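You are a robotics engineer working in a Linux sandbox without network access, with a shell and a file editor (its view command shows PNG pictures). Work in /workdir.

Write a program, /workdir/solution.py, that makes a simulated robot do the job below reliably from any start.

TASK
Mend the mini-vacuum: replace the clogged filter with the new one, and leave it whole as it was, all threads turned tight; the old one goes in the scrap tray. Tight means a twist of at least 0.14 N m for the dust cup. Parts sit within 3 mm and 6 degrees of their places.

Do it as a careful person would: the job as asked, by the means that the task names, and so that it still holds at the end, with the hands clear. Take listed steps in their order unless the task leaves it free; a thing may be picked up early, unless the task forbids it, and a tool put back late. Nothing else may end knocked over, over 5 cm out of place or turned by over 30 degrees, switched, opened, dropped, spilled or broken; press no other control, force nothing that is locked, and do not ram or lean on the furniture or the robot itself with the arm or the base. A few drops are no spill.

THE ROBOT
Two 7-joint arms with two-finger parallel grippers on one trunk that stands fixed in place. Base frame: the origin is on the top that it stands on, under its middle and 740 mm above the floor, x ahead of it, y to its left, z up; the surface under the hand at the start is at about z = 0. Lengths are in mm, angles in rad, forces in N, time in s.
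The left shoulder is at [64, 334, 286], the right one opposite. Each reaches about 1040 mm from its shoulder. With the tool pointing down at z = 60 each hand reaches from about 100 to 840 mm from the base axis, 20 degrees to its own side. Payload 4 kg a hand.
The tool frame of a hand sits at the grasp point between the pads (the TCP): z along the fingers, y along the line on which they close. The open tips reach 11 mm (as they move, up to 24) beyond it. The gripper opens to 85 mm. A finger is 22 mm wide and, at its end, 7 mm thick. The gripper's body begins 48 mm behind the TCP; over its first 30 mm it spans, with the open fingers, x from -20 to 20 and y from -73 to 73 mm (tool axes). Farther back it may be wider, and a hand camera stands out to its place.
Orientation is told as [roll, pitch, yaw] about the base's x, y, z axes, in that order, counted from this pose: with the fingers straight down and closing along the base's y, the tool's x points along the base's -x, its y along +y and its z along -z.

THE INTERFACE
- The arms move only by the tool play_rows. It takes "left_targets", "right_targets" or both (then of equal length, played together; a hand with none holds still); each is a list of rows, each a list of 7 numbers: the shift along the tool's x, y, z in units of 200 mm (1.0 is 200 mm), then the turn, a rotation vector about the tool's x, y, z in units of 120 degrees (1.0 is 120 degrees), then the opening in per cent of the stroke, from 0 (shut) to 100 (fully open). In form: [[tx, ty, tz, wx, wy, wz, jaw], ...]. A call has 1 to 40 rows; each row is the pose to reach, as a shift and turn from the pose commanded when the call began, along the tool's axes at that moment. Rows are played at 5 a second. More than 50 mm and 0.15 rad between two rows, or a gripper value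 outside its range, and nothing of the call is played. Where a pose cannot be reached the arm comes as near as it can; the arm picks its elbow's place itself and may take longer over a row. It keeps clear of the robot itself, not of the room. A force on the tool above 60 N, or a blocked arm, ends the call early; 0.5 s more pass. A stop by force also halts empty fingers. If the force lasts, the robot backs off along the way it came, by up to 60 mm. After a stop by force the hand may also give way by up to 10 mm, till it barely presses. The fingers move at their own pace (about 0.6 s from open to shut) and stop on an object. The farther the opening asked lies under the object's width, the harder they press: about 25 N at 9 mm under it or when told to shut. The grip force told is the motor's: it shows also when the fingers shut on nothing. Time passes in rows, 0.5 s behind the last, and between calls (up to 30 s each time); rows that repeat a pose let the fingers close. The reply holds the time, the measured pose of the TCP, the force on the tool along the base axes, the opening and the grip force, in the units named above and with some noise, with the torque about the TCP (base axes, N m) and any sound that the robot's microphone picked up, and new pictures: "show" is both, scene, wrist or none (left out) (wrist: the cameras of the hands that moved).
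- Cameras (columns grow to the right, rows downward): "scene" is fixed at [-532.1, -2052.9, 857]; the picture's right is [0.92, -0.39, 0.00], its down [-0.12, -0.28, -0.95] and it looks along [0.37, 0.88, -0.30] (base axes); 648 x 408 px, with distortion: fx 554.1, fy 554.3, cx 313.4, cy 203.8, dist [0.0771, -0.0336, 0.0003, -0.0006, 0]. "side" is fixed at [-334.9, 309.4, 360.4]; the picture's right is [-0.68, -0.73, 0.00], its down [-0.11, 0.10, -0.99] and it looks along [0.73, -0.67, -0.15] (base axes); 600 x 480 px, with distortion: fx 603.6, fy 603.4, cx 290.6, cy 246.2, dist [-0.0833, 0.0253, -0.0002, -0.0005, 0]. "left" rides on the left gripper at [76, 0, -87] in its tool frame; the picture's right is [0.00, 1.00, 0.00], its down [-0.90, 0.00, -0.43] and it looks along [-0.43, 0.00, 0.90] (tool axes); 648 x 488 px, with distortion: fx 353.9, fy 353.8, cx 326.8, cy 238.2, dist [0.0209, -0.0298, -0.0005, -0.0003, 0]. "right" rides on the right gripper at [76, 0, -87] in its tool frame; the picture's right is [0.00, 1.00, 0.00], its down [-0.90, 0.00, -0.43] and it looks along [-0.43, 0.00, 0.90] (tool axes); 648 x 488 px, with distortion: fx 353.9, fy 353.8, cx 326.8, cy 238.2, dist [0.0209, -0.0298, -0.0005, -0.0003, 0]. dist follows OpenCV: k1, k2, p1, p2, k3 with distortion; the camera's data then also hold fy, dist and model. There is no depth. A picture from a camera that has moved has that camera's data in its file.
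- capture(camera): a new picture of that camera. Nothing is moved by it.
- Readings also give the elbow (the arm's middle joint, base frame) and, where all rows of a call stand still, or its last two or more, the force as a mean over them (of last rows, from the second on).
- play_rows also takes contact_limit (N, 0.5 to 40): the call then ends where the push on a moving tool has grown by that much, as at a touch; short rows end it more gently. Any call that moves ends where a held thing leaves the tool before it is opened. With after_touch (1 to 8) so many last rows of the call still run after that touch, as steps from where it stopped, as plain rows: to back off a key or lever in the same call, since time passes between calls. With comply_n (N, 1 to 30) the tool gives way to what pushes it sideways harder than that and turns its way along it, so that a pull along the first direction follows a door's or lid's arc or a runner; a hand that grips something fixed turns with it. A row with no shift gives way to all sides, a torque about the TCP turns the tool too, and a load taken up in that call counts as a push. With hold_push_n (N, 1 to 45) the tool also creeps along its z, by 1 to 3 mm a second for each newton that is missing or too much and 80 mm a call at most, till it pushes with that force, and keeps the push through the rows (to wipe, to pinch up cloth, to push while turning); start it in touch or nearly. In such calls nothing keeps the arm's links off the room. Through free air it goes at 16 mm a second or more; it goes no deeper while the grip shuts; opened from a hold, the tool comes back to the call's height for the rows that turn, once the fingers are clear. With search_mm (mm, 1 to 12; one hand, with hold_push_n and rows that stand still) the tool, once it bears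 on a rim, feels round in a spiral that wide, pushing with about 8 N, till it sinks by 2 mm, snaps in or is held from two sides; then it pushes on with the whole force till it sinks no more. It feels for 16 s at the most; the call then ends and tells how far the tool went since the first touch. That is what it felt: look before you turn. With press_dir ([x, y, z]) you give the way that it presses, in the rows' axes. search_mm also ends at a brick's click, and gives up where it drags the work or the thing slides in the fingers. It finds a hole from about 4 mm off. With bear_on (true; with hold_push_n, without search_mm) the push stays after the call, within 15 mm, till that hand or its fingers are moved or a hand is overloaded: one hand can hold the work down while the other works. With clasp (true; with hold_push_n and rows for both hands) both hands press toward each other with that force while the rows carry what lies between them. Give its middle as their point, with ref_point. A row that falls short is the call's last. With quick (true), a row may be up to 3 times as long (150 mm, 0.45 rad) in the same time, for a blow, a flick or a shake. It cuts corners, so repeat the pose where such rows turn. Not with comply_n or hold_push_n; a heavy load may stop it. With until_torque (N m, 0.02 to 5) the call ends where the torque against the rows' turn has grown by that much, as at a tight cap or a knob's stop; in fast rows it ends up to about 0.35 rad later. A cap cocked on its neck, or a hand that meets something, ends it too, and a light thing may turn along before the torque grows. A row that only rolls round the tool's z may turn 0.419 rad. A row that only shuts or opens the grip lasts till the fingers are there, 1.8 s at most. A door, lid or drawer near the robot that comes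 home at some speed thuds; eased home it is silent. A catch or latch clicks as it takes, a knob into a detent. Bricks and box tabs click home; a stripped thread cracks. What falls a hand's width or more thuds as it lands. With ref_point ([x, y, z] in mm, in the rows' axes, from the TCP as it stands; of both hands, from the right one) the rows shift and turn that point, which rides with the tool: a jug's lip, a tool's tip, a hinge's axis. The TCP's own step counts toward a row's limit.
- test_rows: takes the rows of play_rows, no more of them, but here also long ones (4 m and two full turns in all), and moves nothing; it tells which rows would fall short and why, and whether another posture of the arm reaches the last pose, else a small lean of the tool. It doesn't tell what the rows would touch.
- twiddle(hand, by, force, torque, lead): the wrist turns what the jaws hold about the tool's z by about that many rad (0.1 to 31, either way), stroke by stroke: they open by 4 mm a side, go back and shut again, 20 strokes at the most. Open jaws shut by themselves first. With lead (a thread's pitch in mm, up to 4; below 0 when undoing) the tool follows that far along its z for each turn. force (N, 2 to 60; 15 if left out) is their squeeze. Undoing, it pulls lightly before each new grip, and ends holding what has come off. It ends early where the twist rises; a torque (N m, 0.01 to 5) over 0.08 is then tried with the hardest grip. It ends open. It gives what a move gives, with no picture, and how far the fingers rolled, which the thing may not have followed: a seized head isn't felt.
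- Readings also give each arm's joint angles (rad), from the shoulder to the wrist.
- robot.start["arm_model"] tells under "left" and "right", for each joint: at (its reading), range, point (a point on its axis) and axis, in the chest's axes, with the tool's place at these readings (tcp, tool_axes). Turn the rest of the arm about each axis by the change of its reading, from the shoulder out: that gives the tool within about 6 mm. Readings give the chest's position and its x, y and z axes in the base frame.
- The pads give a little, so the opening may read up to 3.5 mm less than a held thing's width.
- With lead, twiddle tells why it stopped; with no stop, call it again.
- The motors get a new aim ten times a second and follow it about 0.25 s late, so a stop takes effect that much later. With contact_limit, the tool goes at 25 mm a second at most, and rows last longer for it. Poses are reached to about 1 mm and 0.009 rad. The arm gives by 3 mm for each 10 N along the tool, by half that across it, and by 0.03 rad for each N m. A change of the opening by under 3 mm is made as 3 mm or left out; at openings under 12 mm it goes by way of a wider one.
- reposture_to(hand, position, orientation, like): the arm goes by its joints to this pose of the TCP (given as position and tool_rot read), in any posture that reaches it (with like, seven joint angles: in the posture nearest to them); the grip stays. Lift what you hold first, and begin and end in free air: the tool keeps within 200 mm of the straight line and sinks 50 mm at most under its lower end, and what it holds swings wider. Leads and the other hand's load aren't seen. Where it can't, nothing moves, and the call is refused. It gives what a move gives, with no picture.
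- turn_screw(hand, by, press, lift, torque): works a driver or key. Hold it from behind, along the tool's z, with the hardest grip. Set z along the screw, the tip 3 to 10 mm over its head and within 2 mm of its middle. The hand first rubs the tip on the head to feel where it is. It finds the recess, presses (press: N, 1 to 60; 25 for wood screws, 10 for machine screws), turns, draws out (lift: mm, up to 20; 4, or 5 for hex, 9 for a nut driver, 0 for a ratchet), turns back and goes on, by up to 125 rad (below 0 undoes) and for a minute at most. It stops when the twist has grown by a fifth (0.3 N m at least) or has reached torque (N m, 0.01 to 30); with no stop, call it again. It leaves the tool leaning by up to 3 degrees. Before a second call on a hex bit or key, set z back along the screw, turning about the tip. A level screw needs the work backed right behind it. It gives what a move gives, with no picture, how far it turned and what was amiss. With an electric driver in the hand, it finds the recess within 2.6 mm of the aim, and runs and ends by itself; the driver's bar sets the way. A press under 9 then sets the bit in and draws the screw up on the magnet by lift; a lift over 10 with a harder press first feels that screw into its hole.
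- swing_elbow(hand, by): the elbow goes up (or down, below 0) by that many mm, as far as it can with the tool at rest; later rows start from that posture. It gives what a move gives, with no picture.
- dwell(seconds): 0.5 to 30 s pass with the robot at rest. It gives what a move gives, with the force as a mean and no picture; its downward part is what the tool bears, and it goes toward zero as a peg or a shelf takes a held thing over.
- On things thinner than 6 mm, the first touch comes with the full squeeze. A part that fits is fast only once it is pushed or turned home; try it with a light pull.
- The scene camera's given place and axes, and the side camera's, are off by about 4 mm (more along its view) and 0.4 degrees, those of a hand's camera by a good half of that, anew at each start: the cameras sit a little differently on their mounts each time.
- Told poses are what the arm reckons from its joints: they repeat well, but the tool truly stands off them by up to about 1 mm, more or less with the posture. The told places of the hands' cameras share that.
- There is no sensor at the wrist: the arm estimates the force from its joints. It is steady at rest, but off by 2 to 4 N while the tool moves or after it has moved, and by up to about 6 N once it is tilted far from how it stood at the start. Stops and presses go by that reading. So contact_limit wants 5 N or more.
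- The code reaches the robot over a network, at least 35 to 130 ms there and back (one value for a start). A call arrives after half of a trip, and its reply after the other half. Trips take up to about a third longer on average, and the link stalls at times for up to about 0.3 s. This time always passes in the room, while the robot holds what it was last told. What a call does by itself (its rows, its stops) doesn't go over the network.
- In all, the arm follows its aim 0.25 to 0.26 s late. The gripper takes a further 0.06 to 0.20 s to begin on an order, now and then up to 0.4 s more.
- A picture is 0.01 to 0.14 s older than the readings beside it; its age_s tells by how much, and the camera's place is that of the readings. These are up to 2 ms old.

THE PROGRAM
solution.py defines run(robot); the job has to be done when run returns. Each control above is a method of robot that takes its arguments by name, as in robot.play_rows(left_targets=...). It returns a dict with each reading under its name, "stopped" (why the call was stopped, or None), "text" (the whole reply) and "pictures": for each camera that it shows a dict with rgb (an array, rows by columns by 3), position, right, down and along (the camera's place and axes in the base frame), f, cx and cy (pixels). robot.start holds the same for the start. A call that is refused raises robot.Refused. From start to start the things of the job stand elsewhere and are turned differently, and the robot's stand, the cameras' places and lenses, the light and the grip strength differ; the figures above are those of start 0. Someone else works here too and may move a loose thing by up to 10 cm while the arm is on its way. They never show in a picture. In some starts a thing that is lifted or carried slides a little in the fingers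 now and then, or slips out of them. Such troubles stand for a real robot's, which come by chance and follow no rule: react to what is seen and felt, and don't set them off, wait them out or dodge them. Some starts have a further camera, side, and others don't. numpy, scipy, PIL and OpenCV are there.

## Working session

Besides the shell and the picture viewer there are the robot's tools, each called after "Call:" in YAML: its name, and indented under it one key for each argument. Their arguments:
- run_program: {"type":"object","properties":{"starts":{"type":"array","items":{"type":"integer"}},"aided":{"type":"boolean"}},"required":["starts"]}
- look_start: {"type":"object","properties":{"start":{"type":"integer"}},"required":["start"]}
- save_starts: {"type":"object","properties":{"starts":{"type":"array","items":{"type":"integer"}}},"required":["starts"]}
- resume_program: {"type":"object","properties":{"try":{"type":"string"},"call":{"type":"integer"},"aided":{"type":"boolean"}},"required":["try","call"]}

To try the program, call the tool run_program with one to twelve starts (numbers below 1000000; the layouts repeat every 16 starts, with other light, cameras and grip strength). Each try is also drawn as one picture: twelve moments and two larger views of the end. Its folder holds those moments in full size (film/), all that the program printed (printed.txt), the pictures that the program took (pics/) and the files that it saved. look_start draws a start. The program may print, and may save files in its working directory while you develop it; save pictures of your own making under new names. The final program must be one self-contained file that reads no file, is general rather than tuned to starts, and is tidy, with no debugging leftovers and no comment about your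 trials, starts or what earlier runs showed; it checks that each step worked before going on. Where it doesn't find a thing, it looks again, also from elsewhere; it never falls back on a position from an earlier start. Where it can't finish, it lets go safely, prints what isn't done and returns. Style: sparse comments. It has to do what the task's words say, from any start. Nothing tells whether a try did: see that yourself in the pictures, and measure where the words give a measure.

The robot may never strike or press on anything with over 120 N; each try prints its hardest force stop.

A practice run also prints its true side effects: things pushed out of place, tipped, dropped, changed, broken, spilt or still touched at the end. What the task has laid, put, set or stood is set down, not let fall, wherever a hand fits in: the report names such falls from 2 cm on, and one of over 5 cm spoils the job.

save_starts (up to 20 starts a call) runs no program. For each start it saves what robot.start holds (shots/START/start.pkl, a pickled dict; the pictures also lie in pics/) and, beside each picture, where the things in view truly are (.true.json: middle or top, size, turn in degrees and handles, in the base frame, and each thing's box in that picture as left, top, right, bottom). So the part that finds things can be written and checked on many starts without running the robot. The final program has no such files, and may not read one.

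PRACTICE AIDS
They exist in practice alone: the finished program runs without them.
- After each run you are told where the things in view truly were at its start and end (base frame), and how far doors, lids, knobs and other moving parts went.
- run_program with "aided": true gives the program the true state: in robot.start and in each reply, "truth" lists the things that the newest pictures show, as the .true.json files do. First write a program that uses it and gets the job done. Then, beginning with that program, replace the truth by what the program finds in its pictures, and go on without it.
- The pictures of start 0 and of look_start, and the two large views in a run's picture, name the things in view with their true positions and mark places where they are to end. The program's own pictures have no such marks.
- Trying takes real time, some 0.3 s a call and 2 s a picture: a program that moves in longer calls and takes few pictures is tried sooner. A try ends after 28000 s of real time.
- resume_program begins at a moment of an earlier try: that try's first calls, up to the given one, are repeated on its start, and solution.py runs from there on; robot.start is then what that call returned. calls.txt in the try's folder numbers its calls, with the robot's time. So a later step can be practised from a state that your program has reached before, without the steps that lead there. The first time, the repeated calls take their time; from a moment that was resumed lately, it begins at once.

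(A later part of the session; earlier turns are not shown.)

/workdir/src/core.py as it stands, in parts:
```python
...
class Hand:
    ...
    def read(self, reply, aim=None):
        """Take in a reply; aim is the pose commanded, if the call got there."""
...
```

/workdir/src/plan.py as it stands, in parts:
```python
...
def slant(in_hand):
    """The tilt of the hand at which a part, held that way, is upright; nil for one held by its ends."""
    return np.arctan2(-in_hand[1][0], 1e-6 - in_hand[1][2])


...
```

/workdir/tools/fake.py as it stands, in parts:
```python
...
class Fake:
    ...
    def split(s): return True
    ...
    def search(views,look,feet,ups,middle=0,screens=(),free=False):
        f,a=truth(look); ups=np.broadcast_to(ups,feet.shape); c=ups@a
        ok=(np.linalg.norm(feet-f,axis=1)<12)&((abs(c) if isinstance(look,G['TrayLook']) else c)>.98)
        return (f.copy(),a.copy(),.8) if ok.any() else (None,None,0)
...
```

```bash
cd /workdir; for s in 417 419 420 422 429; do echo "=== $s"; n=$(grep -n "slipped out" runs/047_start$s/log.txt | head -1 | cut -d: -f1); grep "plan" runs/047_start$s/log.txt | head -1; sed -n "$((n-12)),$((n))p" runs/047_start$s/log.txt | cut -c1-220; done
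```

```text
=== 417
   plan [('dust', 8, 'rise', 0.88)]
152 PIC#37 fit_on<advance foam sleeve [280, -199, 140] y-102 t0
   locate foam sleeve 0.85 stand at[280.7 -198.2 118.0] err[0.7 0.8 0.0] t0
154 t262 R  travel<go_above p[416.1 -215.3 126.1] r[-0.00 0.00 -2.83] F[-0.1 -0.3 0.3] o61.6 ff0.0 q7 -0.2
155 PIC#38 approach<grasp 
   locate mesh shroud 0.98 table at[416.5 -215.6 0.0] err[0.5 -0.6 0.0] t0
156 t265 R  approach<grasp p[416.5 -214.9 84.1] r[-0.00 0.00 -2.83] F[0.8 0.2 1.8] o61.6 ff0.0 q7 -0.2
157 PIC#39 approach<grasp 
   locate mesh shroud 0.97 table at[416.6 -215.6 0.0] err[0.6 -0.6 0.0] t0
158 t268 R  approach<grasp p[416.4 -215.0 41.5] r[-0.00 0.00 -2.83] F[0.4 -1.0 1.2] o61.6 ff0.1 q7 -0.3
159 t269 R  grip<grasp p[416.5 -215.1 42.1] r[-0.00 0.00 -2.83] F[0.6 -0.6 1.6] o42.0 ff32.4 q7 -0.3
160 t270 R  comes_free<lift p[416.9 -214.9 57.7] r[-0.00 0.00 -2.83] F[0.9 0.2 -0.6] o42.0 ff31.6 q7 -0.3
161 t272 R  rise<lift p[416.1 -214.9 126.7] r[-0.00 0.00 -2.83] F[1.2 -0.1 -0.4] o0.0 ff16.4 q7 -0.2 stopped in row 6 (right hand): the held thing left the tool
Trying again: the mesh shroud slipped out of the fingers.
=== 419
   plan [('foam', 6, 'travel', 0.68)]
   locate foam sleeve 1.21 table at[365.4 -172.4 0.0] err[0.4 0.6 0.0] t0
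135 t251 R  approach<grasp p[365.2 -173.3 79.7] r[-0.01 -0.00 -1.26] F[-2.0 -0.9 -1.0] o53.8 ff0.0 q7 1.5
136 PIC#33 approach<grasp 
   locate foam sleeve 1.15 table at[365.1 -172.6 0.0] err[0.1 0.4 0.0] t0
137 t253 R  approach<grasp p[364.0 -173.1 38.4] r[-0.01 -0.00 -1.26] F[-2.5 -1.9 -0.2] o53.8 ff0.1 q7 1.5
138 t254 R  grip<grasp p[364.2 -173.0 38.4] r[0.00 -0.00 -1.26] F[0.2 -1.6 -1.6] o19.8 ff31.0 q7 1.5
139 t256 R  comes_free<lift p[364.6 -173.2 53.0] r[0.00 -0.00 -1.26] F[-0.6 1.1 -1.1] o19.8 ff30.9 q7 1.5
140 t257 R  rise<lift p[364.1 -173.2 123.5] r[0.00 -0.00 -1.26] F[-0.5 -1.7 -1.6] o19.8 ff30.8 q7 1.4
141 PIC#34 watch_held<lift foam sleeve [365, -174, 107] y-26 t0
   held foam sleeve 0.79 0.79 in[-0.3 0.3 38.0] slant-1.0 hand at[364.6 -173.4 85.5] ax[-0.01 0.02 1.00] err[-0.6 1.0 0.4] t0
INJECTED drop at row 13 of 20 travel<go_above
144 t263 R  travel<go_above p[250.8 -192.2 269.8] r[0.00 0.01 -2.24] F[-1.4 -0.9 -2.0] o0.0 ff22.9 q7 0.3
Trying again: the foam sleeve slipped out of the fingers.
=== 420
   plan [('mesh', 2, 'travel', 0.85)]
35 t58 R  grip<grasp p[280.3 -200.7 203.6] r[0.00 0.00 1.04] F[1.5 1.1 0.3] o55.7 ff36.4 q7 -2.6
36 t66 R  twist<unscrew p[280.2 -200.7 207.1] r[0.00 0.00 0.09] F[1.2 2.9 -2.5] o55.7 ff35.8 q7 2.7
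37 t67 R  grip<twist p[280.1 -200.7 207.0] r[0.00 0.00 0.09] F[1.3 1.2 -1.4] o68.7 ff0.1 q7 2.7
38 t76 R  twist<unscrew p[280.2 -201.1 207.1] r[0.00 0.01 0.97] F[1.0 2.1 0.4] o68.7 ff0.0 q7 -2.7
39 t77 R  grip<twist p[280.0 -200.9 207.2] r[0.00 0.00 0.97] F[2.6 2.9 0.4] o56.0 ff37.4 q7 -2.7
40 t85 R  twist<unscrew p[280.0 -200.8 210.2] r[0.00 0.00 -0.34] F[-0.4 1.9 0.0] o56.0 ff36.7 q7 2.3
   twist 590 -> 590
41 t86 R  comes_free<unscrew p[280.7 -200.6 225.2] r[0.00 0.00 -0.34] F[2.2 1.2 -1.3] o56.0 ff37.1 q7 2.3
42 t88 R  rise<unscrew p[280.2 -200.8 288.3] r[0.00 0.00 -0.34] F[1.6 0.9 -3.6] o56.0 ff36.8 q7 2.4
43 PIC#9 watch_held<unscrew dust cup [280, -200, 253] y140 t0
   held dust cup 0.62 0.62 0.57 0.59 in[-1.0 0.1 86.1] slant-0.3 hand at[280.9 -201.1 202.2] err[0.8 -1.0 -0.8] t0
45 t94 R  travel<go_above p[403.0 -342.3 276.8] r[0.00 0.01 -2.51] F[1.7 2.0 -0.5] o0.0 ff30.1 q7 0.6 heard: thud stopped in row 21 (right hand): the held thing left the tool
Trying again: the dust cup slipped out of the fingers.
=== 422
   plan [('new', 5, 'travel', 0.42)]
   locate new filter 0.84 table at[188.0 -391.5 0.0] err[0.0 0.5 0.0] t0
114 t208 R  approach<grasp p[188.3 -390.7 91.8] r[0.00 -0.52 1.67] F[1.1 -0.5 0.7] o44.3 ff0.1 q7 0.2
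115 PIC#28 approach<grasp 
   locate new filter 0.77 table at[188.1 -391.0 0.0] err[0.1 1.0 0.0] t0
116 t210 R  approach<grasp p[188.6 -390.6 50.6] r[0.00 -0.52 1.67] F[1.3 0.0 1.2] o44.3 ff0.2 q7 0.4
117 t212 R  grip<grasp p[188.5 -390.5 50.3] r[0.00 -0.52 1.67] F[1.2 -0.4 1.1] o25.6 ff37.4 q7 0.4
118 t213 R  comes_free<lift p[188.4 -390.5 65.4] r[0.00 -0.52 1.68] F[1.3 1.2 -0.9] o25.6 ff36.9 q7 0.3
119 t215 R  rise<lift p[188.3 -390.6 135.3] r[0.00 -0.52 1.68] F[0.8 1.5 0.3] o25.6 ff36.6 q7 0.0
120 PIC#29 watch_held<lift new filter [189, -391, 115] y53 t0
   held new filter 0.81 0.82 in[25.4 -0.0 42.9] slant29.9 hand at[188.4 -391.3 85.5] err[-0.6 -0.3 0.5] t0
INJECTED drop at row 7 of 17 travel<go_above
123 t220 R  travel<go_above p[266.5 -347.3 211.8] r[0.01 -0.53 2.42] F[1.0 -0.5 -0.8] o0.0 ff28.1 q7 -0.1
Trying again: the new filter slipped out of the fingers.
=== 429
   plan [('foam', 6, 'travel', 0.77)]
   locate foam sleeve 1.20 table at[431.3 -195.7 0.0] err[0.3 -0.7 0.0] t0
135 t238 R  approach<grasp p[431.3 -195.5 80.0] r[0.00 -0.00 -2.83] F[-1.2 0.0 2.1] o53.3 ff0.1 q7 -0.1
136 PIC#33 approach<grasp 
   locate foam sleeve 1.06 table at[431.6 -196.0 0.0] err[0.6 -1.0 0.0] t0
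137 t241 R  approach<grasp p[431.4 -195.0 37.6] r[0.00 -0.00 -2.83] F[-0.3 1.1 0.7] o53.3 ff0.0 q7 -0.1
138 t242 R  grip<grasp p[431.6 -194.7 38.4] r[0.00 -0.00 -2.83] F[0.2 1.1 0.7] o19.7 ff36.8 q7 -0.1
139 t244 R  comes_free<lift p[431.5 -195.1 53.1] r[0.00 -0.00 -2.83] F[-0.9 0.3 -0.4] o19.7 ff36.3 q7 -0.1
140 t245 R  rise<lift p[431.8 -195.1 123.5] r[0.00 0.00 -2.83] F[-1.2 -0.7 1.1] o19.7 ff36.8 q7 -0.1
141 PIC#34 watch_held<lift foam sleeve [431, -195, 107] y-87 t0
   held foam sleeve 0.90 0.91 in[-1.4 0.2 39.1] slant-1.2 hand at[430.7 -195.7 84.4] ax[0.02 0.01 1.00] err[0.1 -0.5 -0.6] t0
INJECTED drop at row 10 of 14 travel<go_above
144 t251 R  travel<go_above p[301.7 -242.5 269.5] r[-0.00 0.02 -2.83] F[-0.3 -0.2 0.9] o0.0 ff26.9 q7 -0.0
Trying again: the foam sleeve slipped out of the fingers.
```

```bash
cd /workdir && grep -n "INJ\|Trying\|Stopped\|Done" runs/047_start430/log.txt | head; for n in $(grep -n "slipped out" runs/047_start430/log.txt | cut -d: -f1); do echo ---; sed -n "$((n-8)),$((n))p" runs/047_start430/log.txt | cut -c1-220; done; tail -25 runs/047_start420/log.txt | cut -c1-200
```

```text
49:INJECTED drop at row 18 of 30 travel<go_above
51:Trying again: the dust cup slipped out of the fingers.
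273:Trying again: the dust cup slipped out of the fingers.
300:Trying again: the dust cup slipped out of the fingers.
401:Done: the new filter is in, the dust cup is tight and the old filter is in the scrap tray.
---
46 t109 R  twist<unscrew p[229.2 -200.3 209.8] r[0.00 -0.00 -0.23] F[-0.1 -0.6 0.4] o55.6 ff37.7 q7 2.3
   twist 590 -> 590
47 t110 R  comes_free<unscrew p[229.6 -200.5 225.2] r[0.01 0.00 -0.24] F[-1.2 -0.5 -1.7] o54.0 ff36.6 q7 2.3
48 t112 R  rise<unscrew p[229.3 -200.5 288.5] r[0.01 0.00 -0.23] F[-0.9 -0.3 -0.3] o54.0 ff36.9 q7 2.3
49 PIC#9 watch_held<unscrew dust cup [230, -201, 240] y138 t0
   held dust cup 0.28 0.65 0.50 0.50 in[-8.1 -0.0 99.4] slant-5.1 hand at[237.4 -202.1 189.2] ax[-0.09 0.02 1.00] err[3.0 -0.2 -1.0] t0
INJECTED drop at row 18 of 30 travel<go_above
52 t119 R  travel<go_above p[345.5 -269.5 320.0] r[0.00 0.06 -2.38] F[-0.7 -0.9 -0.3] o0.0 ff29.1 q7 0.6
Trying again: the dust cup slipped out of the fingers.
---
   locate dust cup 0.71 table at[55.4 -159.6 0.0] err[1.4 0.4 0.0] t0
229 t441 R  approach<grasp p[55.4 -159.7 126.9] r[0.00 -0.70 -2.62] F[-0.4 0.1 0.9] o74.0 ff0.0 q7 -0.4
230 PIC#56 approach<grasp 
   locate dust cup 0.61 table at[51.6 -161.9 0.0] err[-2.4 -1.9 0.0] t0
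231 t444 R  approach<grasp p[51.3 -162.0 85.2] r[0.00 -0.70 -2.62] F[-1.3 -1.5 2.9] o74.0 ff0.0 q7 -0.4
232 t446 R  grip<grasp p[52.0 -161.5 85.5] r[0.00 -0.70 -2.62] F[0.0 -1.2 2.7] o55.6 ff37.8 q7 -0.4
233 t447 R  comes_free<lift p[51.5 -161.6 100.9] r[0.00 -0.70 -2.62] F[-0.6 -0.7 -0.7] o55.6 ff38.0 q7 -0.4
234 t449 R  rise<lift p[51.4 -161.3 141.2] r[-0.01 -0.70 -2.62] F[-2.3 -1.6 1.9] o0.0 ff29.8 q7 -0.4 stopped in row 4 (right hand): the held thing left the tool
Trying again: the dust cup slipped out of the fingers.
---
   locate dust cup 0.65 table at[16.0 -154.1 28.0] ax[-1.00 -0.10 0.00] err[-1.7 -0.1 0.0] t90
252 t496 R  approach<grasp p[-52.5 -160.4 77.7] r[-0.00 -0.87 0.11] F[0.1 -2.4 2.2] o74.0 ff0.0 q7 1.2
253 PIC#62 approach<grasp 
   locate dust cup 0.54 table at[13.5 -153.5 28.0] ax[-0.99 -0.10 0.00] err[-4.3 0.4 0.0] t90
254 t499 R  approach<grasp p[-55.1 -160.1 35.9] r[-0.00 -0.87 0.11] F[-1.8 -2.6 2.0] o74.0 ff0.1 q7 1.2
255 t501 R  grip<grasp p[-55.0 -160.1 35.8] r[-0.00 -0.87 0.11] F[-0.3 -2.2 0.6] o55.2 ff37.8 q7 1.2
256 t502 R  comes_free<lift p[-54.8 -159.8 50.9] r[-0.00 -0.87 0.11] F[-1.2 -1.9 -0.1] o55.2 ff37.9 q7 1.2
257 t503 R  rise<lift p[-55.0 -160.5 97.5] r[0.01 -0.87 0.10] F[-1.5 -2.4 0.5] o0.0 ff28.1 q7 1.2 stopped in row 5 (right hand): the held thing left the tool
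Trying again: the dust cup slipped out of the fingers.
    try: f(s)
         ~^^^
  File "solution.py", line 1633, in mend
    self.arrange((cup, TABLE), (shroud, TABLE), (sleeve, TABLE), (old, TRAY))
    ~~~~~~~~~~~~^^^^^^^^^^^^^^^^^^^^^^^^^^^^^^^^^^^^^^^^^^^^^^^^^^^^^^^^^^^^^
  File "solution.py", line 1528, in arrange
    self.seek(part)
    ~~~~~~~~~^^^^^^
  File "solution.py", line 1215, in seek
    for centre, views in self.rounds(self.stand + np.clip((last - self.stand) / 2, -60, 60)):
                         ~~~~~~~~~~~^^^^^^^^^^^^^^^^^^^^^^^^^^^^^^^^^^^^^^^^^^^^^^^^^^^^^^^^
  File "solution.py", line 1157, in rounds
    views = self.overview(centre + shift)
  File "solution.py", line 1151, in overview
    views.append(self.eyes.shot())
                 ~~~~~~~~~~~~~~^^
  File "solution.py", line 701, in shot
    picture = self.robot.capture(camera=hand.side)["pictures"][hand.side]
              ~~~~~~~~~~~~~~~~~~^^^^^^^^^^^^^^^^^^
  File "solution.py", line 1719, in g
    if o is not None and (np.abs(np.subtract(o['centre'],t['centre'])).max()>1.5 or abs(o['tilt']-t['tilt'])>1) and 'cloth' not in t['name'] and ('nozzle' not in t['name'] or t['tilt']>3):
                                                                                        ~^^^^^^^^
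KeyError: 'tilt'
Stopped, because 'tilt'.
Not done: the new filter is not in its seat; the dust cup is not in its seat; the dust cup has not been turned tight; the clogged filter is not in the scrap tray.
```

```bash
cd /workdir && for d in runs/0{25,26,33,38,40,46,47}_*; do [ -f $d/log.txt ] && grep -H "left the tool" $d/log.txt | grep "o0\.\|o[0-7]\." | cut -c1-200; done | head -30; ls runs | cut -d_ -f1 | uniq -c | tail -25 | tr '\n' ' '
```

```text
runs/025_start118/log.txt:71 t116 R  lower<put p[458.0 -110.2 84.5] r[-0.02 0.00 -1.68] F[0.0 -1.3 4.1] o0.0 ff30.5 q7 1.5 stopped in row 6 (right hand): the held thing left the tool
runs/025_start118/log.txt:73 t118 R   p[456.7 -109.7 110.0] r[0.00 0.00 -1.68] F[1.4 -0.9 -1.8] o0.0 ff31.8 q7 1.5 stopped in row 2 (right hand): the held thing left the tool
runs/026_start13/log.txt:441 t796 R  travel<go_above p[134.5 -157.1 268.1] r[-0.01 -0.36 -1.83] F[0.9 -2.2 -0.1] o0.0 ff34.3 q7 0.1 heard: thud stopped in row 9 (right hand): the held thing left the t
runs/040_start244/log.txt:46 t100 R  travel<go_above p[402.0 -342.4 295.4] r[0.00 0.01 -2.51] F[-1.1 0.8 -1.1] o0.0 ff27.1 q7 0.7 heard: thud, thud stopped in row 21 (right hand): the held thing left 
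runs/046_start403/log.txt:73 t153 R  travel<go_above p[353.0 -118.3 245.6] r[-0.01 -0.00 -1.89] F[0.1 1.4 1.2] o3.5 ff2.7 q7 0.5 heard: thud stopped in row 9 (right hand): the held thing left the tool
runs/046_start407/log.txt:214 t354 R  insert<fit_on p[280.0 -298.1 271.1] r[0.00 -0.06 -1.53] F[0.0 0.3 -0.2] o0.0 ff24.6 q7 1.4 heard: thud stops so far: 1, the hardest at 76 N stopped in row 12 (rig
runs/047_start417/log.txt:161 t272 R  rise<lift p[416.1 -214.9 126.7] r[-0.00 0.00 -2.83] F[1.2 -0.1 -0.4] o0.0 ff16.4 q7 -0.2 stopped in row 6 (right hand): the held thing left the tool
runs/047_start420/log.txt:45 t94 R  travel<go_above p[403.0 -342.3 276.8] r[0.00 0.01 -2.51] F[1.7 2.0 -0.5] o0.0 ff30.1 q7 0.6 heard: thud stopped in row 21 (right hand): the held thing left the tool
runs/047_start430/log.txt:234 t449 R  rise<lift p[51.4 -161.3 141.2] r[-0.01 -0.70 -2.62] F[-2.3 -1.6 1.9] o0.0 ff29.8 q7 -0.4 stopped in row 4 (right hand): the held thing left the tool
runs/047_start430/log.txt:257 t503 R  rise<lift p[-55.0 -160.5 97.5] r[0.01 -0.87 0.10] F[-1.5 -2.4 0.5] o0.0 ff28.1 q7 1.2 stopped in row 5 (right hand): the held thing left the tool
      1 023      12 024      12 025       3 026       1 027       1 028       1 029       1 030       1 031       1 032       6 033       8 034       3 035       5 036       6 037      12 038      12 039      12 040       1 041       1 042      12 043      12 044      12 045      12 046      12 047 
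```

```bash
cd /workdir && cat > /tmp/slides.py <<'PY'
import glob,re,numpy as np
tot=0;carries=0
for d in sorted(sum([glob.glob(f'runs/{r}_*') for r in ('038','039','040','043','046','047')],[])):
    try: L=open(d+'/log.txt').read().split('\n')
    except: continue
    tot+=1; out=[]; last=None
    for i,l in enumerate(L):
        if 'grip<grasp' in l: last=None; carries+=1; first=True
        m=re.match(r'   held (\S+ \S+) ([\d. -]+) in\[(.*?)\] slant(\S+)',l)
        if m:
            n=len(m[2].split()); v=np.array(m[3].split(),float); s=float(m[4]); 
            if last is None:
                sc=[float(x) for x in m[2].split()]
                if len(sc)>1 and max(sc[1:])>sc[0]+.06 and 'foam' not in m[1]: out.append(f'{m[1][:4]} L({sc[0]:.2f}->{max(sc):.2f} {v[0]:.0f},{v[2]:.0f},{s:.0f})')
            elif 'foam' not in m[1] and (np.abs(v-last[0]).max()>2.5): out.append(f'{m[1][:4]} {v[0]-last[0][0]:.0f},{v[2]-last[0][2]:.0f},{s-last[1]:.0f}d')
            last=v,s
        if 'left the tool' in l and re.search(r' o[0-7]\.',l): out.append('OUT:'+l.split()[3])
        if 'INJ' in l: out.append('inj')
    if [o for o in out if o!='inj']: print(d[5:],' | '.join(out))
print(tot,carries)
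PY
python3 /tmp/slides.py | head -70
```

```text
038_start204 new  1,3,-0d | mesh 0,-5,1d | mesh 1,-6,-0d | dust 1,3,-0d
038_start206 mesh -0,-6,0d | dust 1,-3,-0d
038_start209 dust L(0.59->0.65 -5,86,-4)
038_start212 dust L(0.59->0.65 -1,85,-1) | mesh -1,-7,-2d
039_start223 dust L(0.57->0.64 -3,84,-4) | inj | inj
039_start224 dust -5,0,-5d | inj
040_start241 dust -0,3,1d
040_start243 dust -5,0,-5d
040_start244 OUT:travel<go_above
040_start245 dust L(0.40->0.65 -7,98,-4) | new  2,6,1d
040_start251 dust L(0.59->0.67 -4,85,-4)
043_start245 mesh -0,-4,0d
043_start259 dust -8,6,-5d | OUT:travel<go_above
046_start401 inj | dust L(0.25->0.36 -3,98,-6) | dust -35,-13,-20d | clog L(0.74->0.82 13,52,20) | inj | new  L(0.62->0.72 22,48,30)
046_start403 dust L(0.44->0.60 -6,93,-4) | OUT:travel<go_above
046_start405 inj | inj | new  L(0.33->0.65 25,-16,135)
046_start407 inj | inj | dust L(0.26->0.45 1,81,3) | OUT:insert<fit_on
046_start409 inj | clog L(0.58->0.64 5,40,-13) | inj
047_start417 dust L(0.61->0.68 0,84,0) | OUT:rise<lift | mesh -0,-6,1d | inj
047_start418 inj | dust L(0.10->0.31 -10,126,-5) | dust -8,1,-7d | dust L(0.53->0.63 -5,83,-4) | mesh L(0.48->0.66 -3,47,0) | dust L(0.52->0.62 -7,85,-6)
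047_start420 OUT:travel<go_above
047_start421 dust -5,-1,-3d | inj | new  L(0.46->0.53 -37,28,-71)
047_start430 dust L(0.28->0.65 -8,99,-5) | inj | dust L(0.12->0.31 21,18,96) | dust L(0.46->0.54 41,37,56) | OUT:rise<lift | OUT:rise<lift | dust L(0.20->0.79 -29,74,-39) | dust L(0.58->0.66 -5,89,-4)
72 614
```

```bash
cd /workdir && for d in 043_start259 046_start403 040_start244 026_start13; do echo == $d; n=$(grep -n "left the tool" runs/$d/log.txt | grep " o[0-7]\." | head -1 | cut -d: -f1); sed -n "$((n-9)),$((n))p" runs/$d/log.txt | cut -c1-230; done; echo; for d in 040_start245 038_start204; do grep -n "held" runs/$d/log.txt | cut -c1-150 | head -30; done
```

```text
== 043_start259
113 t200 R  approach<grasp p[154.6 -143.5 92.2] r[0.00 -0.35 -1.15] F[0.2 0.4 0.6] o44.5 ff0.0 q7 -0.1
114 PIC#28 approach<grasp 
   locate new filter 0.74 table at[155.2 -143.1 0.0] err[0.2 -0.1 0.0] t0
115 t203 R  approach<grasp p[155.5 -143.3 50.1] r[0.00 -0.35 -1.15] F[-0.6 0.5 -0.5] o44.5 ff0.0 q7 -0.2
116 t204 R  grip<grasp p[155.4 -143.2 50.0] r[0.00 -0.35 -1.15] F[-0.7 0.0 -0.1] o26.0 ff29.6 q7 -0.2
117 t205 R  comes_free<lift p[155.0 -143.8 65.5] r[0.00 -0.34 -1.15] F[0.4 0.7 -0.2] o26.0 ff30.0 q7 -0.1
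118 t207 R  rise<lift p[155.6 -143.3 135.2] r[-0.00 -0.35 -1.15] F[-0.8 0.6 -1.3] o26.0 ff29.7 q7 0.1
119 PIC#29 watch_held<lift new filter [155, -143, 115] y159 t0
   held new filter 0.65 0.65 0.52 0.65 in[16.8 -0.1 47.3] slant19.8 hand at[155.6 -143.7 85.0] err[0.6 -0.6 -0.0] t0
121 t210 R  travel<go_above p[185.7 -163.0 211.3] r[-0.00 -0.34 -1.67] F[-0.2 0.8 -0.9] o0.0 ff22.4 q7 0.2 heard: thud stopped in row 7 (right hand): the held thing left the tool
== 046_start403
65 t142 R  approach<grasp p[229.6 -200.5 201.5] r[-0.00 0.00 -2.51] F[-0.9 0.2 1.9] o61.4 ff0.1 q7 0.1
66 PIC#13 approach<grasp 
   locate mesh shroud 0.93 stand at[229.9 -199.7 118.0] err[-0.1 0.3 0.0] t0
67 t145 R  approach<grasp p[229.9 -199.8 159.1] r[-0.00 0.00 -2.51] F[-0.2 0.9 2.2] o61.4 ff0.1 q7 -0.0
68 t147 R  grip<grasp p[229.9 -199.8 159.2] r[-0.00 0.00 -2.51] F[-0.2 0.9 2.2] o41.9 ff36.0 q7 -0.0
69 t148 R  comes_free<lift p[230.5 -200.5 174.7] r[-0.00 0.00 -2.51] F[0.1 0.6 1.3] o41.9 ff36.8 q7 0.0
70 t150 R  rise<lift p[230.1 -200.2 244.6] r[-0.00 0.00 -2.51] F[-0.2 0.5 1.5] o41.9 ff36.8 q7 0.1
71 PIC#14 watch_held<lift mesh shroud [230, -200, 234] y-90 t0
   held mesh shroud 0.59 0.59 0.40 0.49 in[0.2 -0.6 41.2] slant0.1 hand at[229.9 -199.7 203.4] err[-0.1 0.3 -0.6] t0
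73 t153 R  travel<go_above p[353.0 -118.3 245.6] r[-0.01 -0.00 -1.89] F[0.1 1.4 1.2] o3.5 ff2.7 q7 0.5 heard: thud stopped in row 9 (right hand): the held thing left the tool
== 040_start244
38 t72 R  grip<twist p[280.2 -200.8 206.6] r[-0.00 -0.00 0.09] F[-1.2 -0.9 -0.8] o68.8 ff0.1 q7 2.7
39 t80 R  twist<unscrew p[280.0 -200.7 207.0] r[0.00 0.00 0.97] F[-1.7 0.9 -1.1] o68.8 ff0.1 q7 -2.7
40 t82 R  grip<twist p[280.2 -200.7 207.4] r[0.00 0.00 0.97] F[-2.1 0.6 0.3] o55.9 ff33.6 q7 -2.7
41 t90 R  twist<unscrew p[280.4 -201.2 210.0] r[0.00 0.00 -0.34] F[0.6 1.5 -0.7] o55.9 ff33.4 q7 2.3
   twist 590 -> 590
42 t91 R  comes_free<unscrew p[280.7 -201.1 225.1] r[0.00 0.00 -0.34] F[-0.6 1.3 -1.3] o55.9 ff33.8 q7 2.3
43 t93 R  rise<unscrew p[279.8 -201.1 288.6] r[0.00 0.00 -0.34] F[-0.5 -1.3 -0.5] o55.5 ff32.9 q7 2.3
44 PIC#9 watch_held<unscrew dust cup [280, -201, 253] y143 t0
   held dust cup 0.63 0.66 0.58 0.63 in[-0.5 -0.1 85.4] slant-0.6 hand at[280.2 -201.2 203.2] err[-0.3 -0.1 0.2] t0
46 t100 R  travel<go_above p[402.0 -342.4 295.4] r[0.00 0.01 -2.51] F[-1.1 0.8 -1.1] o0.0 ff27.1 q7 0.7 heard: thud, thud stopped in row 21 (right hand): the held thing left the tool
== 026_start13
   held mesh shroud 0.45 0.45 in[13.2 -1.4 39.0] slant20.4 hand at[269.1 -256.4 203.1] ax[-0.00 0.01 1.00] err[1.1 -0.2 0.1] t0
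   seat 0.47 0.5 0.3 0.0
434 t769 R  insert<put p[283.5 -250.0 244.6] r[0.01 -0.36 -2.83] F[-0.7 -0.7 0.7] o42.0 ff42.6 q7 0.1
435 t770 R  insert<put p[283.5 -250.2 225.4] r[0.01 -0.36 -2.83] F[0.1 -0.5 2.1] o42.0 ff42.6 q7 0.1
436 t772 R  trim<insert p[283.6 -250.1 225.6] r[0.01 -0.36 -2.83] F[0.0 -0.5 2.1] o42.0 ff42.6 q7 0.1
437 t774 R  insert<put p[283.6 -250.4 203.7] r[0.00 -0.35 -2.83] F[0.3 -0.5 1.5] o42.0 ff42.6 q7 0.1 stopped in row 10 (right hand): TOUCH
438 t791 R  insert<put p[281.5 -251.9 202.7] r[-0.01 -0.35 -2.81] F[2.7 1.1 7.4] o42.0 ff42.2 q7 0.1 the right tool went since the first touch: [-2.4, -2.3, -0.3]
   insert mesh shroud False off -1.6 -0.5 43.5
439 t793 R  rise<set_aside p[279.4 -252.9 241.3] r[0.00 -0.36 -2.80] F[-0.1 -0.6 -1.1] o42.0 ff42.5 q7 0.1
441 t796 R  travel<go_above p[134.5 -157.1 268.1] r[-0.01 -0.36 -1.83] F[0.9 -2.2 -0.1] o0.0 ff34.3 q7 0.1 heard: thud stopped in row 9 (right hand): the held thing left the tool

43:44 PIC#9 watch_held<unscrew dust cup [281, -200, 243] y141 t1
44:   held dust cup 0.40 0.65 0.45 0.55 in[-6.6 0.0 98.0] slant-4.0 hand at[285.8 -202.8 189.9] ax[-0.06 0.02 1.00] err[1.7 -1.6 -3.2] t1
46:47 PIC#10 watch_held<put dust cup [417, -231, 138] y-56 t3
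47:   held dust cup 0.60 0.61 0.60 0.59 in[-6.5 0.2 97.9] slant-4.0 hand at[415.2 -229.4 84.9] err[-1.9 1.4 -3.1] t3
68:66 PIC#14 watch_held<lift mesh shroud [280, -201, 234] y-91 t0
69:   held mesh shroud 0.57 0.58 0.37 0.52 in[-1.5 0.3 44.1] slant0.1 hand at[279.7 -201.5 201.6] err[-0.3 -0.6 -2.4] t0
71:69 PIC#15 watch_held<put mesh shroud [402, -117, 117] y-49 t0
72:   held mesh shroud 0.76 0.76 in[-1.8 0.4 44.5] slant0.0 hand at[401.5 -117.7 83.9] err[-0.3 -0.7 -3.1] t0
90:84 PIC#19 watch_held<lift foam sleeve [280, -201, 226] y-91 t0
91:   held foam sleeve 0.94 0.98 in[-1.1 0.4 39.7] slant-0.5 hand at[279.4 -201.8 201.4] err[-0.3 -0.7 -2.6] t0
93:87 PIC#20 watch_held<put foam sleeve [219, -104, 109] y-31 t1
94:   held foam sleeve 0.92 0.92 in[-1.7 0.3 39.9] slant-1.3 hand at[219.6 -104.7 83.6] err[0.6 -0.5 -3.4] t1
112:102 PIC#24 watch_held<lift clogged filter [280, -200, 226] y-90 t0
113:   held clogged filter 0.74 0.76 in[-1.4 0.4 52.2] slant0.0 hand at[279.4 -201.2 193.8] err[-0.5 -1.1 -2.2] t0
115:105 PIC#25 watch_held<put clogged filter [376, -362, 122] y-90 t0
116:   held clogged filter 0.73 0.73 in[-1.7 0.4 52.7] slant0.1 hand at[375.5 -363.2 88.2] err[-0.4 -1.2 -3.8] t0
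134:120 PIC#29 watch_held<lift new filter [165, -238, 115] y-57 t0
135:   held new filter 0.60 0.64 0.40 0.61 in[22.7 0.2 46.5] slant27.9 hand at[165.1 -239.0 84.5] ax[0.00 0.03 1.00] err[0.2 -0.1 -0.5] t0
137:123 PIC#30 watch_held<fit_on new filter [283, -199, 220] y-117 t1
138:   held new filter 0.42 0.77 in[24.9 0.4 52.9] slant29.0 hand at[281.8 -199.4 188.5] err[-1.6 -0.8 -1.5] t1
158:139 PIC#34 watch_held<lift foam sleeve [220, -103, 108] y-28 t0
159:   held foam sleeve 0.85 0.86 in[-1.4 0.2 39.3] slant-0.7 hand at[219.7 -103.4 83.6] err[-0.1 -0.1 -2.4] t0
161:142 PIC#35 watch_held<fit_on foam sleeve [249, -218, 227] y-76 t1
162:   held foam sleeve 0.95 0.95 in[-2.0 0.3 39.9] slant-0.9 hand at[248.8 -218.1 202.1] err[-0.2 -0.0 -2.9] t1
170:148 PIC#36 watch_held<slip_over foam sleeve [280, -198, 182] y-75 t4
171:   held foam sleeve 0.26 0.97 in[-2.5 0.2 48.4] slant-5.1 hand at[278.8 -198.7 157.5] ax[0.07 0.03 1.00] err[0.2 0.0 -2.5] t4
189:163 PIC#40 watch_held<lift mesh shroud [402, -117, 116] y-49 t0
190:   held mesh shroud 0.64 0.65 0.65 0.52 in[-1.4 0.3 44.8] slant0.1 hand at[401.7 -118.0 82.8] err[-0.2 -1.1 -3.2] t0
192:166 PIC#41 watch_held<fit_on mesh shroud [245, -219, 235] y-85 t0
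193:   held mesh shroud 0.62 0.62 0.49 0.50 in[-1.5 0.4 45.0] slant0.1 hand at[244.6 -219.9 202.2] err[-0.4 -1.0 -2.8] t0
42:43 PIC#9 watch_held<unscrew dust cup [329, -199, 253] y139 t0
43:   held dust cup 0.58 0.61 0.57 0.54 in[0.2 0.1 85.5] slant-0.7 hand at[329.5 -198.9 202.3] ax[-0.01 0.00 1.00] err[-0.2 0.2 -0.7] t0
45:46 PIC#10 watch_held<put dust cup [453, -313, 135] y-27 t1
46:   held dust cup 0.57 0.58 0.47 0.55 in[-0.0 0.1 86.4] slant-0.6 hand at[453.4 -312.6 83.6] ax[-0.01 0.00 1.00] err[0.1 0.6 -1.4] t1
67:65 PIC#14 watch_held<lift mesh shroud [329, -200, 234] y-91 t0
68:   held mesh shroud 0.53 0.53 0.37 0.41 in[-0.5 0.1 42.8] slant0.0 hand at[328.9 -198.9 202.9] ax[-0.01 0.00 1.00] err[-0.2 1.1 -1.1] t0
70:68 PIC#15 watch_held<put mesh shroud [466, -146, 115] y-78 t0
71:   held mesh shroud 0.45 0.45 0.35 0.41 in[-0.5 0.1 42.7] slant0.0 hand at[466.0 -145.1 84.0] ax[-0.00 -0.00 1.00] err[0.0 0.8 -1.1] t0
89:83 PIC#19 watch_held<lift foam sleeve [329, -199, 225] y-91 t0
90:   held foam sleeve 0.96 0.96 in[-1.3 -0.0 38.7] slant-0.8 hand at[329.1 -198.3 202.2] err[0.2 0.8 -0.8] t0
92:86 PIC#20 watch_held<put foam sleeve [229, -104, 108] y-31 t1
93:   held foam sleeve 0.95 0.95 in[-1.3 -0.1 38.6] slant-1.0 hand at[229.3 -102.7 84.7] err[0.3 1.3 -1.3] t1
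111:101 PIC#24 watch_held<lift clogged filter [330, -200, 225] y-91 t0
112:   held clogged filter 0.75 0.76 in[-0.3 0.1 50.9] slant0.1 hand at[329.9 -199.1 193.9] err[-0.4 0.9 -1.1] t0
114:104 PIC#25 watch_held<put clogged filter [315, -336, 120] y-121 t0
115:   held clogged filter 0.74 0.74 in[-0.5 -0.1 51.1] slant-0.1 hand at[314.9 -335.8 88.3] ax[-0.00 0.00 1.00] err[-0.2 0.3 -1.7] t0
133:119 PIC#29 watch_held<lift new filter [189, -360, 115] y-156 t0
134:   held new filter 0.58 0.60 0.59 0.59 in[24.0 0.1 44.7] slant29.6 hand at[189.3 -359.9 84.7] ax[0.00 -0.00 1.00] err[0.4 0.1 -0.3] t0
136:122 PIC#30 watch_held<fit_on new filter [336, -198, 223] y-123 t0
137:   held new filter 0.73 0.73 in[25.0 0.1 47.4] slant29.4 hand at[335.5 -197.1 192.5] err[-0.5 0.9 -0.5] t0
157:138 PIC#34 watch_held<lift foam sleeve [229, -105, 107] y-28 t0
158:   held foam sleeve 0.90 0.90 in[-0.8 -0.0 39.0] slant-1.2 hand at[229.3 -104.0 84.6] ax[0.00 0.02 1.00] err[0.3 1.5 -0.4] t0
160:141 PIC#35 watch_held<fit_on foam sleeve [298, -213, 226] y-82 t1
161:   held foam sleeve 0.91 0.91 in[-0.9 0.1 39.1] slant-1.0 hand at[299.2 -212.7 203.4] ax[-0.01 0.00 1.00] err[1.1 0.3 -0.6] t1
170:148 PIC#36 watch_held<slip_over foam sleeve [330, -199, 176] y-81 t2
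171:   held foam sleeve 0.15 0.98 in[-1.4 -0.0 50.1] slant-3.6 hand at[330.8 -198.3 154.3] ax[0.04 0.02 1.00] err[1.6 1.1 0.3] t2
212:182 PIC#46 watch_held<lift mesh shroud [462, -232, 116] y-78 t0
213:   held mesh shroud 0.48 0.48 0.47 0.49 in[-0.7 0.0 42.0] slant0.1 hand at[462.8 -231.3 85.2] ax[-0.01 -0.00 1.00] err[0.7 0.7 -0.8] t0
215:185 PIC#47 watch_held<fit_on mesh shroud [294, -215, 238] y-99 t0
216:   held mesh shroud 0.20 0.43 0.42 0.28 in[-0.5 0.0 37.3] slant0.9 hand at[294.6 -214.5 207.2] ax[-0.01 -0.00 1.00] err[0.2 0.4 -0.8] t0
```

```bash
cd /workdir && sed -i "s/abs(o\['tilt'\]-t\['tilt'\])>1/abs(o.get('tilt',0)-t.get('tilt',0))>1/; s/or t\['tilt'\]>3/or t.get('tilt',0)>3/; s/t{t\['tilt'\]}\")/t{t.get('tilt')}\")/" src/dev.py && grep -n "tilt" src/dev.py | cut -c1-200; n=$(grep -n "INJ" runs/047_start419/log.txt | cut -d: -f1); sed -n "$n,$((n+48))p" runs/047_start419/log.txt | cut -c1-200
```

```text
33:                    if o is not None and (np.abs(np.subtract(o['centre'],t['centre'])).max()>1.5 or abs(o.get('tilt',0)-t.get('tilt',0))>1) and 'cloth' not in t['name'] and ('nozzle' not in t['name
34:                        ch.append(f"{t['name']} {[int(x) for x in t['centre']]} y{t['yaw']:.0f} t{t.get('tilt')}")
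61:    return o+f" err[{_f1(p.foot+p.axis*(50 if p.nozzle else p.height/2)-t['centre'])}] t{t['tilt']}"
INJECTED drop at row 13 of 20 travel<go_above
144 t263 R  travel<go_above p[250.8 -192.2 269.8] r[0.00 0.01 -2.24] F[-1.4 -0.9 -2.0] o0.0 ff22.9 q7 0.3
Trying again: the foam sleeve slipped out of the fingers.
146 t267 R  travel<overview p[161.6 -178.4 379.3] r[0.01 -0.00 -0.23] F[-1.2 -0.2 -0.9] o85.1 ff0.2 q7 1.9
147 PIC#35 overview<rounds foam sleeve [413, -165, 22] y-74 t0
149 t270 R  travel<overview p[259.2 -118.6 380.1] r[0.00 -0.01 -1.81] F[-1.6 -0.1 -1.0] o85.1 ff0.1 q7 0.5
150 PIC#36 overview<rounds 
152 t273 R  travel<overview p[318.2 -214.5 380.6] r[-0.00 0.00 2.91] F[-1.1 -0.7 -1.1] o85.1 ff0.0 q7 -0.7
153 PIC#37 overview<rounds 
155 t277 R  travel<overview p[221.9 -274.1 379.9] r[-0.00 0.00 1.34] F[-0.2 -1.6 -0.9] o85.1 ff0.1 q7 -2.1
156 PIC#38 overview<rounds 
   search 39015 0.70 278.3 -343.3 0.0 | -0.52 0.85 0.00
   search 9738 0.86 412.5 -164.6 0.0 | 0.00 0.00 1.00
   search 9738 0.88 412.5 -164.5 44.0 | 0.00 0.00 -1.00
   search 77616 0.41 412.3 -183.7 17.5 | 0.15 0.99 0.00
   search 20000 0.00 False
   find foam sleeve True table at[412.5 -164.5 0.0] err[-0.5 0.5 0.0] t0
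158 t289 R  travel<go_above p[412.5 -163.7 122.8] r[0.00 0.17 -3.14] F[-0.2 -0.5 0.2] o53.1 ff0.0 q7 -0.7
159 PIC#39 approach<grasp 
   locate foam sleeve 1.18 table at[413.9 -164.4 0.0] err[0.9 0.6 0.0] t0
160 t292 R  approach<grasp p[414.1 -163.7 81.5] r[-0.00 0.18 -3.14] F[-1.9 0.3 5.3] o53.8 ff0.4 q7 -0.7
161 PIC#40 approach<grasp 
   locate foam sleeve 1.11 table at[413.4 -164.9 0.0] err[0.4 0.1 0.0] t0
162 t293 R  approach<grasp p[414.2 -163.0 80.9] r[-0.01 0.18 3.14] F[-0.6 -1.5 2.6] o53.8 ff0.1 q7 -0.7 stopped in row 3 (right hand): TOUCH
Trying again: the fingers met something beside the foam sleeve.
163 t294 R  grip<recover p[414.1 -164.3 81.5] r[0.00 0.17 -3.14] F[0.4 -0.7 4.3] o53.8 ff0.3 q7 -0.7
164 t295 R  rise<recover p[413.6 -164.1 122.8] r[0.01 0.17 -3.14] F[-2.3 -1.9 0.7] o53.1 ff0.0 q7 -0.7
166 t296 R  travel<go_above p[413.8 -164.9 122.2] r[0.01 0.17 -3.14] F[-1.6 -1.4 0.5] o53.1 ff0.0 q7 -0.7
167 PIC#41 approach<grasp 
   locate foam sleeve 1.18 table at[413.0 -164.9 0.0] err[0.0 0.1 0.0] t0
168 t299 R  approach<grasp p[413.4 -165.2 81.7] r[0.00 0.17 -3.14] F[-1.1 -1.7 4.7] o53.8 ff0.8 q7 -0.7
169 PIC#42 approach<grasp 
   locate foam sleeve 1.12 table at[413.2 -165.2 0.0] err[0.2 -0.2 0.0] t0
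170 t300 R  approach<grasp p[413.6 -163.6 81.7] r[-0.00 0.17 -3.13] F[-1.4 -0.2 4.4] o53.1 ff0.4 q7 -0.7 stopped in row 3 (right hand): TOUCH
Trying again: the fingers met something beside the foam sleeve.
171 t301 R  grip<recover p[413.4 -164.4 81.7] r[0.00 0.17 -3.14] F[-0.4 1.1 2.7] o53.8 ff0.8 q7 -0.7
172 t303 R  rise<recover p[412.7 -165.1 121.6] r[0.01 0.17 3.14] F[-1.7 -1.2 0.5] o53.1 ff0.1 q7 -0.7
174 t304 R  travel<go_above p[414.6 -165.3 123.6] r[0.01 0.17 -3.14] F[-1.1 -0.7 0.6] o53.1 ff0.2 q7 -0.7
175 PIC#43 approach<grasp 
   locate foam sleeve 1.19 table at[413.3 -164.9 0.0] err[0.3 0.1 0.0] t0
176 t306 R  approach<grasp p[413.4 -164.3 81.4] r[0.00 0.17 -3.14] F[-1.9 -1.8 5.7] o53.8 ff0.5 q7 -0.7
177 PIC#44 approach<grasp 
   locate foam sleeve 1.12 table at[413.5 -164.8 0.0] err[0.5 0.2 0.0] t0
178 t308 R  approach<grasp p[413.6 -162.0 80.4] r[-0.01 0.18 3.14] F[-0.5 -1.6 2.7] o54.1 ff0.5 q7 -0.7 stopped in row 3 (right hand): TOUCH
Trying again: the fingers met something beside the foam sleeve.
179 t308 R  grip<recover p[413.8 -161.9 81.2] r[0.00 0.18 3.14] F[-1.1 -1.7 3.6] o54.1 ff0.7 q7 -0.7
180 t310 R  rise<recover p[413.1 -162.0 122.7] r[0.00 0.18 3.14] F[0.8 -0.7 -1.3] o53.1 ff0.1 q7 -0.7
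182 t311 R  travel<go_above p[413.3 -164.3 122.3] r[0.00 0.18 3.14] F[-0.6 -1.0 -0.3] o53.1 ff0.1 q7 -0.7
183 PIC#45 approach<grasp mesh shroud [406, -118, 30] y-59 t0
```

```bash
cd /workdir && n=$(grep -n "INJ" runs/047_start422/log.txt | cut -d: -f1); sed -n "$n,$((n+45))p" runs/047_start422/log.txt | cut -c1-200; echo; n=$(grep -n "INJ" runs/047_start429/log.txt | cut -d: -f1); sed -n "$n,$((n+45))p" runs/047_start429/log.txt | cut -c1-200
```

```text
INJECTED drop at row 7 of 17 travel<go_above
123 t220 R  travel<go_above p[266.5 -347.3 211.8] r[0.01 -0.53 2.42] F[1.0 -0.5 -0.8] o0.0 ff28.1 q7 -0.1
Trying again: the new filter slipped out of the fingers.
125 t223 R  travel<overview p[253.4 -326.9 380.1] r[-0.01 -0.00 0.98] F[0.6 0.0 -0.1] o84.8 ff0.1 q7 -2.1
126 PIC#30 overview<rounds new filter [218, -342, 13] y72 t90
128 t226 R  travel<overview p[364.6 -304.4 380.4] r[0.00 0.00 2.56] F[-1.8 -0.8 0.8] o84.8 ff0.0 q7 -0.7
129 PIC#31 overview<rounds 
131 t229 R  travel<overview p[342.7 -193.5 380.1] r[-0.00 0.00 -2.16] F[-0.4 -1.7 -0.1] o84.8 ff0.1 q7 0.5
132 PIC#32 overview<rounds 
134 t233 R  travel<overview p[231.4 -215.6 380.0] r[0.00 0.00 -0.58] F[1.0 0.2 -0.8] o84.8 ff0.1 q7 2.0
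135 PIC#33 overview<rounds 
   search 39015 0.78 331.6 -357.9 0.0 | 0.08 1.00 0.00
   search 11536 0.28 232.7 -348.4 0.0 | 0.00 0.00 1.00
   search 11536 0.27 227.0 -349.1 60.0 | 0.00 0.00 -1.00
   search 90408 0.43 205.5 -373.7 13.0 | 0.31 0.95 0.00
   search 20000 0.25 331.4 -185.9 117.3 | 0.16 -0.92 0.36
   find new filter True table at[205.5 -373.7 13.0] ax[0.31 0.95 0.00] err[-3.3 -3.2 0.0] t90
137 t257 R  travel<go_above p[215.3 -327.5 110.7] r[0.00 -0.88 -1.57] F[-3.4 1.2 -0.5] o44.3 ff0.1 q7 -0.2
138 PIC#34 approach<grasp 
   locate new filter 0.21 None at[205.5 -373.7 13.0] ax[0.31 0.95 0.00] err[-3.3 -3.2 0.0] t90
Trying again: the new filter is not where it was.
139 t258 R  grip<recover p[215.3 -327.3 111.1] r[0.00 -0.87 -1.57] F[-3.6 1.1 -0.7] o44.3 ff0.2 q7 -0.2
141 t262 R  travel<overview p[202.3 -218.1 381.1] r[0.01 -0.00 -0.55] F[0.7 -0.2 1.1] o84.8 ff0.1 q7 1.9
142 PIC#35 overview<rounds 
144 t265 R  travel<overview p[311.9 -193.1 379.8] r[-0.00 0.00 -2.13] F[-1.5 1.0 0.7] o85.3 ff0.0 q7 0.5
145 PIC#36 overview<rounds 
147 t268 R  travel<overview p[337.9 -301.9 379.8] r[-0.00 -0.01 2.59] F[-0.4 -0.3 1.4] o84.8 ff0.1 q7 -0.7
148 PIC#37 overview<rounds 
150 t272 R  travel<overview p[227.1 -328.0 379.7] r[-0.00 0.01 1.02] F[0.5 -0.6 1.0] o84.8 ff0.0 q7 -2.1
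151 PIC#38 overview<rounds 
   search 39015 0.73 331.3 -356.4 0.0 | 0.09 1.00 0.00
   search 12374 0.29 226.1 -332.1 0.0 | 0.00 0.00 1.00
   search 12374 0.30 226.7 -334.7 60.0 | 0.00 0.00 -1.00
   search 96552 0.46 212.4 -376.3 13.0 | 0.27 0.96 0.00
   search 20000 0.23 332.2 -204.5 128.1 | 0.25 -0.79 0.56
   find new filter True table at[212.4 -376.3 13.0] ax[0.27 0.96 0.00] err[2.6 -5.4 0.0] t90
153 t300 R  travel<go_above p[221.0 -328.9 110.7] r[-0.00 -0.87 -1.53] F[-2.5 0.4 -1.9] o44.3 ff0.0 q7 0.1
154 PIC#39 approach<grasp 
   locate new filter 0.23 None at[212.4 -376.3 13.0] ax[0.27 0.96 0.00] err[2.6 -5.4 0.0] t90
Trying again: the new filter is not where it was.
155 t301 R  grip<recover p[221.0 -328.8 111.1] r[-0.00 -0.87 -1.53] F[-2.6 0.7 -2.6] o44.3 ff0.0 q7 0.1
157 t304 R  travel<overview p[203.2 -218.3 381.0] r[0.00 0.00 -0.55] F[2.0 -0.9 1.0] o85.3 ff0.0 q7 1.7
158 PIC#40 overview<rounds 
160 t307 R  travel<overview p[313.4 -192.6 379.6] r[-0.00 -0.00 -2.13] F[-1.1 -0.1 -0.2] o85.3 ff0.0 q7 0.5
161 PIC#41 overview<rounds 
163 t311 R  travel<overview p[339.1 -302.4 379.5] r[-0.00 -0.00 2.59] F[-0.2 1.0 0.0] o85.3 ff0.0 q7 -0.7

INJECTED drop at row 10 of 14 travel<go_above
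144 t251 R  travel<go_above p[301.7 -242.5 269.5] r[-0.00 0.02 -2.83] F[-0.3 -0.2 0.9] o0.0 ff26.9 q7 -0.0
Trying again: the foam sleeve slipped out of the fingers.
146 t255 R  travel<overview p[250.3 -316.2 380.8] r[0.00 0.00 1.04] F[0.9 -0.4 0.1] o85.2 ff0.0 q7 -2.1
147 PIC#35 overview<rounds foam sleeve [350, -269, 19] y134 t90
149 t258 R  travel<overview p[360.3 -285.9 380.2] r[0.00 -0.01 2.62] F[-1.1 0.7 1.1] o85.2 ff0.0 q7 -0.7
150 PIC#36 overview<rounds 
152 t262 R  travel<overview p[331.4 -177.2 379.6] r[0.00 -0.00 -2.09] F[0.6 0.0 1.4] o85.2 ff0.1 q7 0.5
153 PIC#37 overview<rounds 
155 t265 R  travel<overview p[222.0 -206.7 379.8] r[0.01 -0.00 -0.52] F[-1.0 -1.0 0.9] o85.2 ff0.1 q7 2.1
156 PIC#38 overview<rounds 
   search 39015 0.77 411.5 -343.1 0.0 | -0.04 1.00 0.00
   search 10180 0.36 353.6 -267.1 0.0 | 0.00 0.00 1.00
   search 10180 0.37 353.5 -267.0 44.0 | 0.00 0.00 -1.00
   search 79560 0.84 334.5 -285.6 17.5 | 0.71 0.70 0.00
   search 20000 0.00 False
   find foam sleeve True table at[334.5 -285.6 17.5] ax[0.71 0.70 0.00] err[0.2 -1.2 -1.5] t90
158 t286 R  travel<go_above p[351.3 -272.0 111.7] r[0.00 -0.18 2.34] F[-1.4 0.9 1.6] o56.4 ff0.0 q7 -0.7
159 PIC#39 approach<grasp 
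   locate foam sleeve 1.11 table at[333.7 -284.5 17.5] ax[0.72 0.70 0.00] err[-0.6 -0.1 -1.5] t90
160 t288 R  approach<grasp p[350.4 -270.6 68.8] r[0.00 -0.17 2.34] F[0.1 1.1 1.2] o56.4 ff0.0 q7 -0.7
161 PIC#40 approach<grasp 
   locate foam sleeve 1.09 table at[333.9 -284.7 17.5] ax[0.71 0.71 0.00] err[-0.6 -0.1 -1.5] t90
162 t291 R  approach<grasp p[350.2 -270.2 26.7] r[0.00 -0.18 2.34] F[-0.3 -0.9 1.7] o55.9 ff0.1 q7 -0.7
163 t292 R  grip<grasp p[350.3 -270.3 27.0] r[0.00 -0.18 2.34] F[-0.3 -0.9 1.9] o25.2 ff37.1 q7 -0.7
164 t294 R  comes_free<lift p[350.4 -270.5 42.4] r[0.00 -0.17 2.34] F[-1.0 -1.0 0.7] o25.2 ff36.7 q7 -0.7
165 t296 R  rise<lift p[350.7 -270.7 112.3] r[0.00 -0.17 2.34] F[-0.2 0.8 0.5] o25.2 ff36.8 q7 -0.7
166 PIC#41 watch_held<lift foam sleeve [350, -270, 104] y134 t90
   held foam sleeve 0.36 0.49 0.46 0.42 in[-1.8 22.3 23.7] slant96.2 hand at[330.7 -282.1 89.2] ax[0.72 0.70 -0.00] err[-3.5 3.2 -14.8] t90
Trying again: there is no clear way for the right hand.
Trying again: there is no clear way for the right hand.
Trying again: there is no clear way for the right hand.
Trying again: there is no clear way for the right hand.
Traceback (most recent call last):
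  File "solution.py", line 1482, in set_aside
    self.put(TABLE)
    ~~~~~~~~^^^^^^^
  File "solution.py", line 1460, in put
    planned = self.go_above(*self.placings(part, place, self.in_hand))
  File "solution.py", line 1122, in go_above
    raise NoWay("there is no clear way for the right hand")
<run_path>.NoWay: there is no clear way for the right hand

During handling of the above exception, another exception occurred:

Traceback (most recent call last):
```

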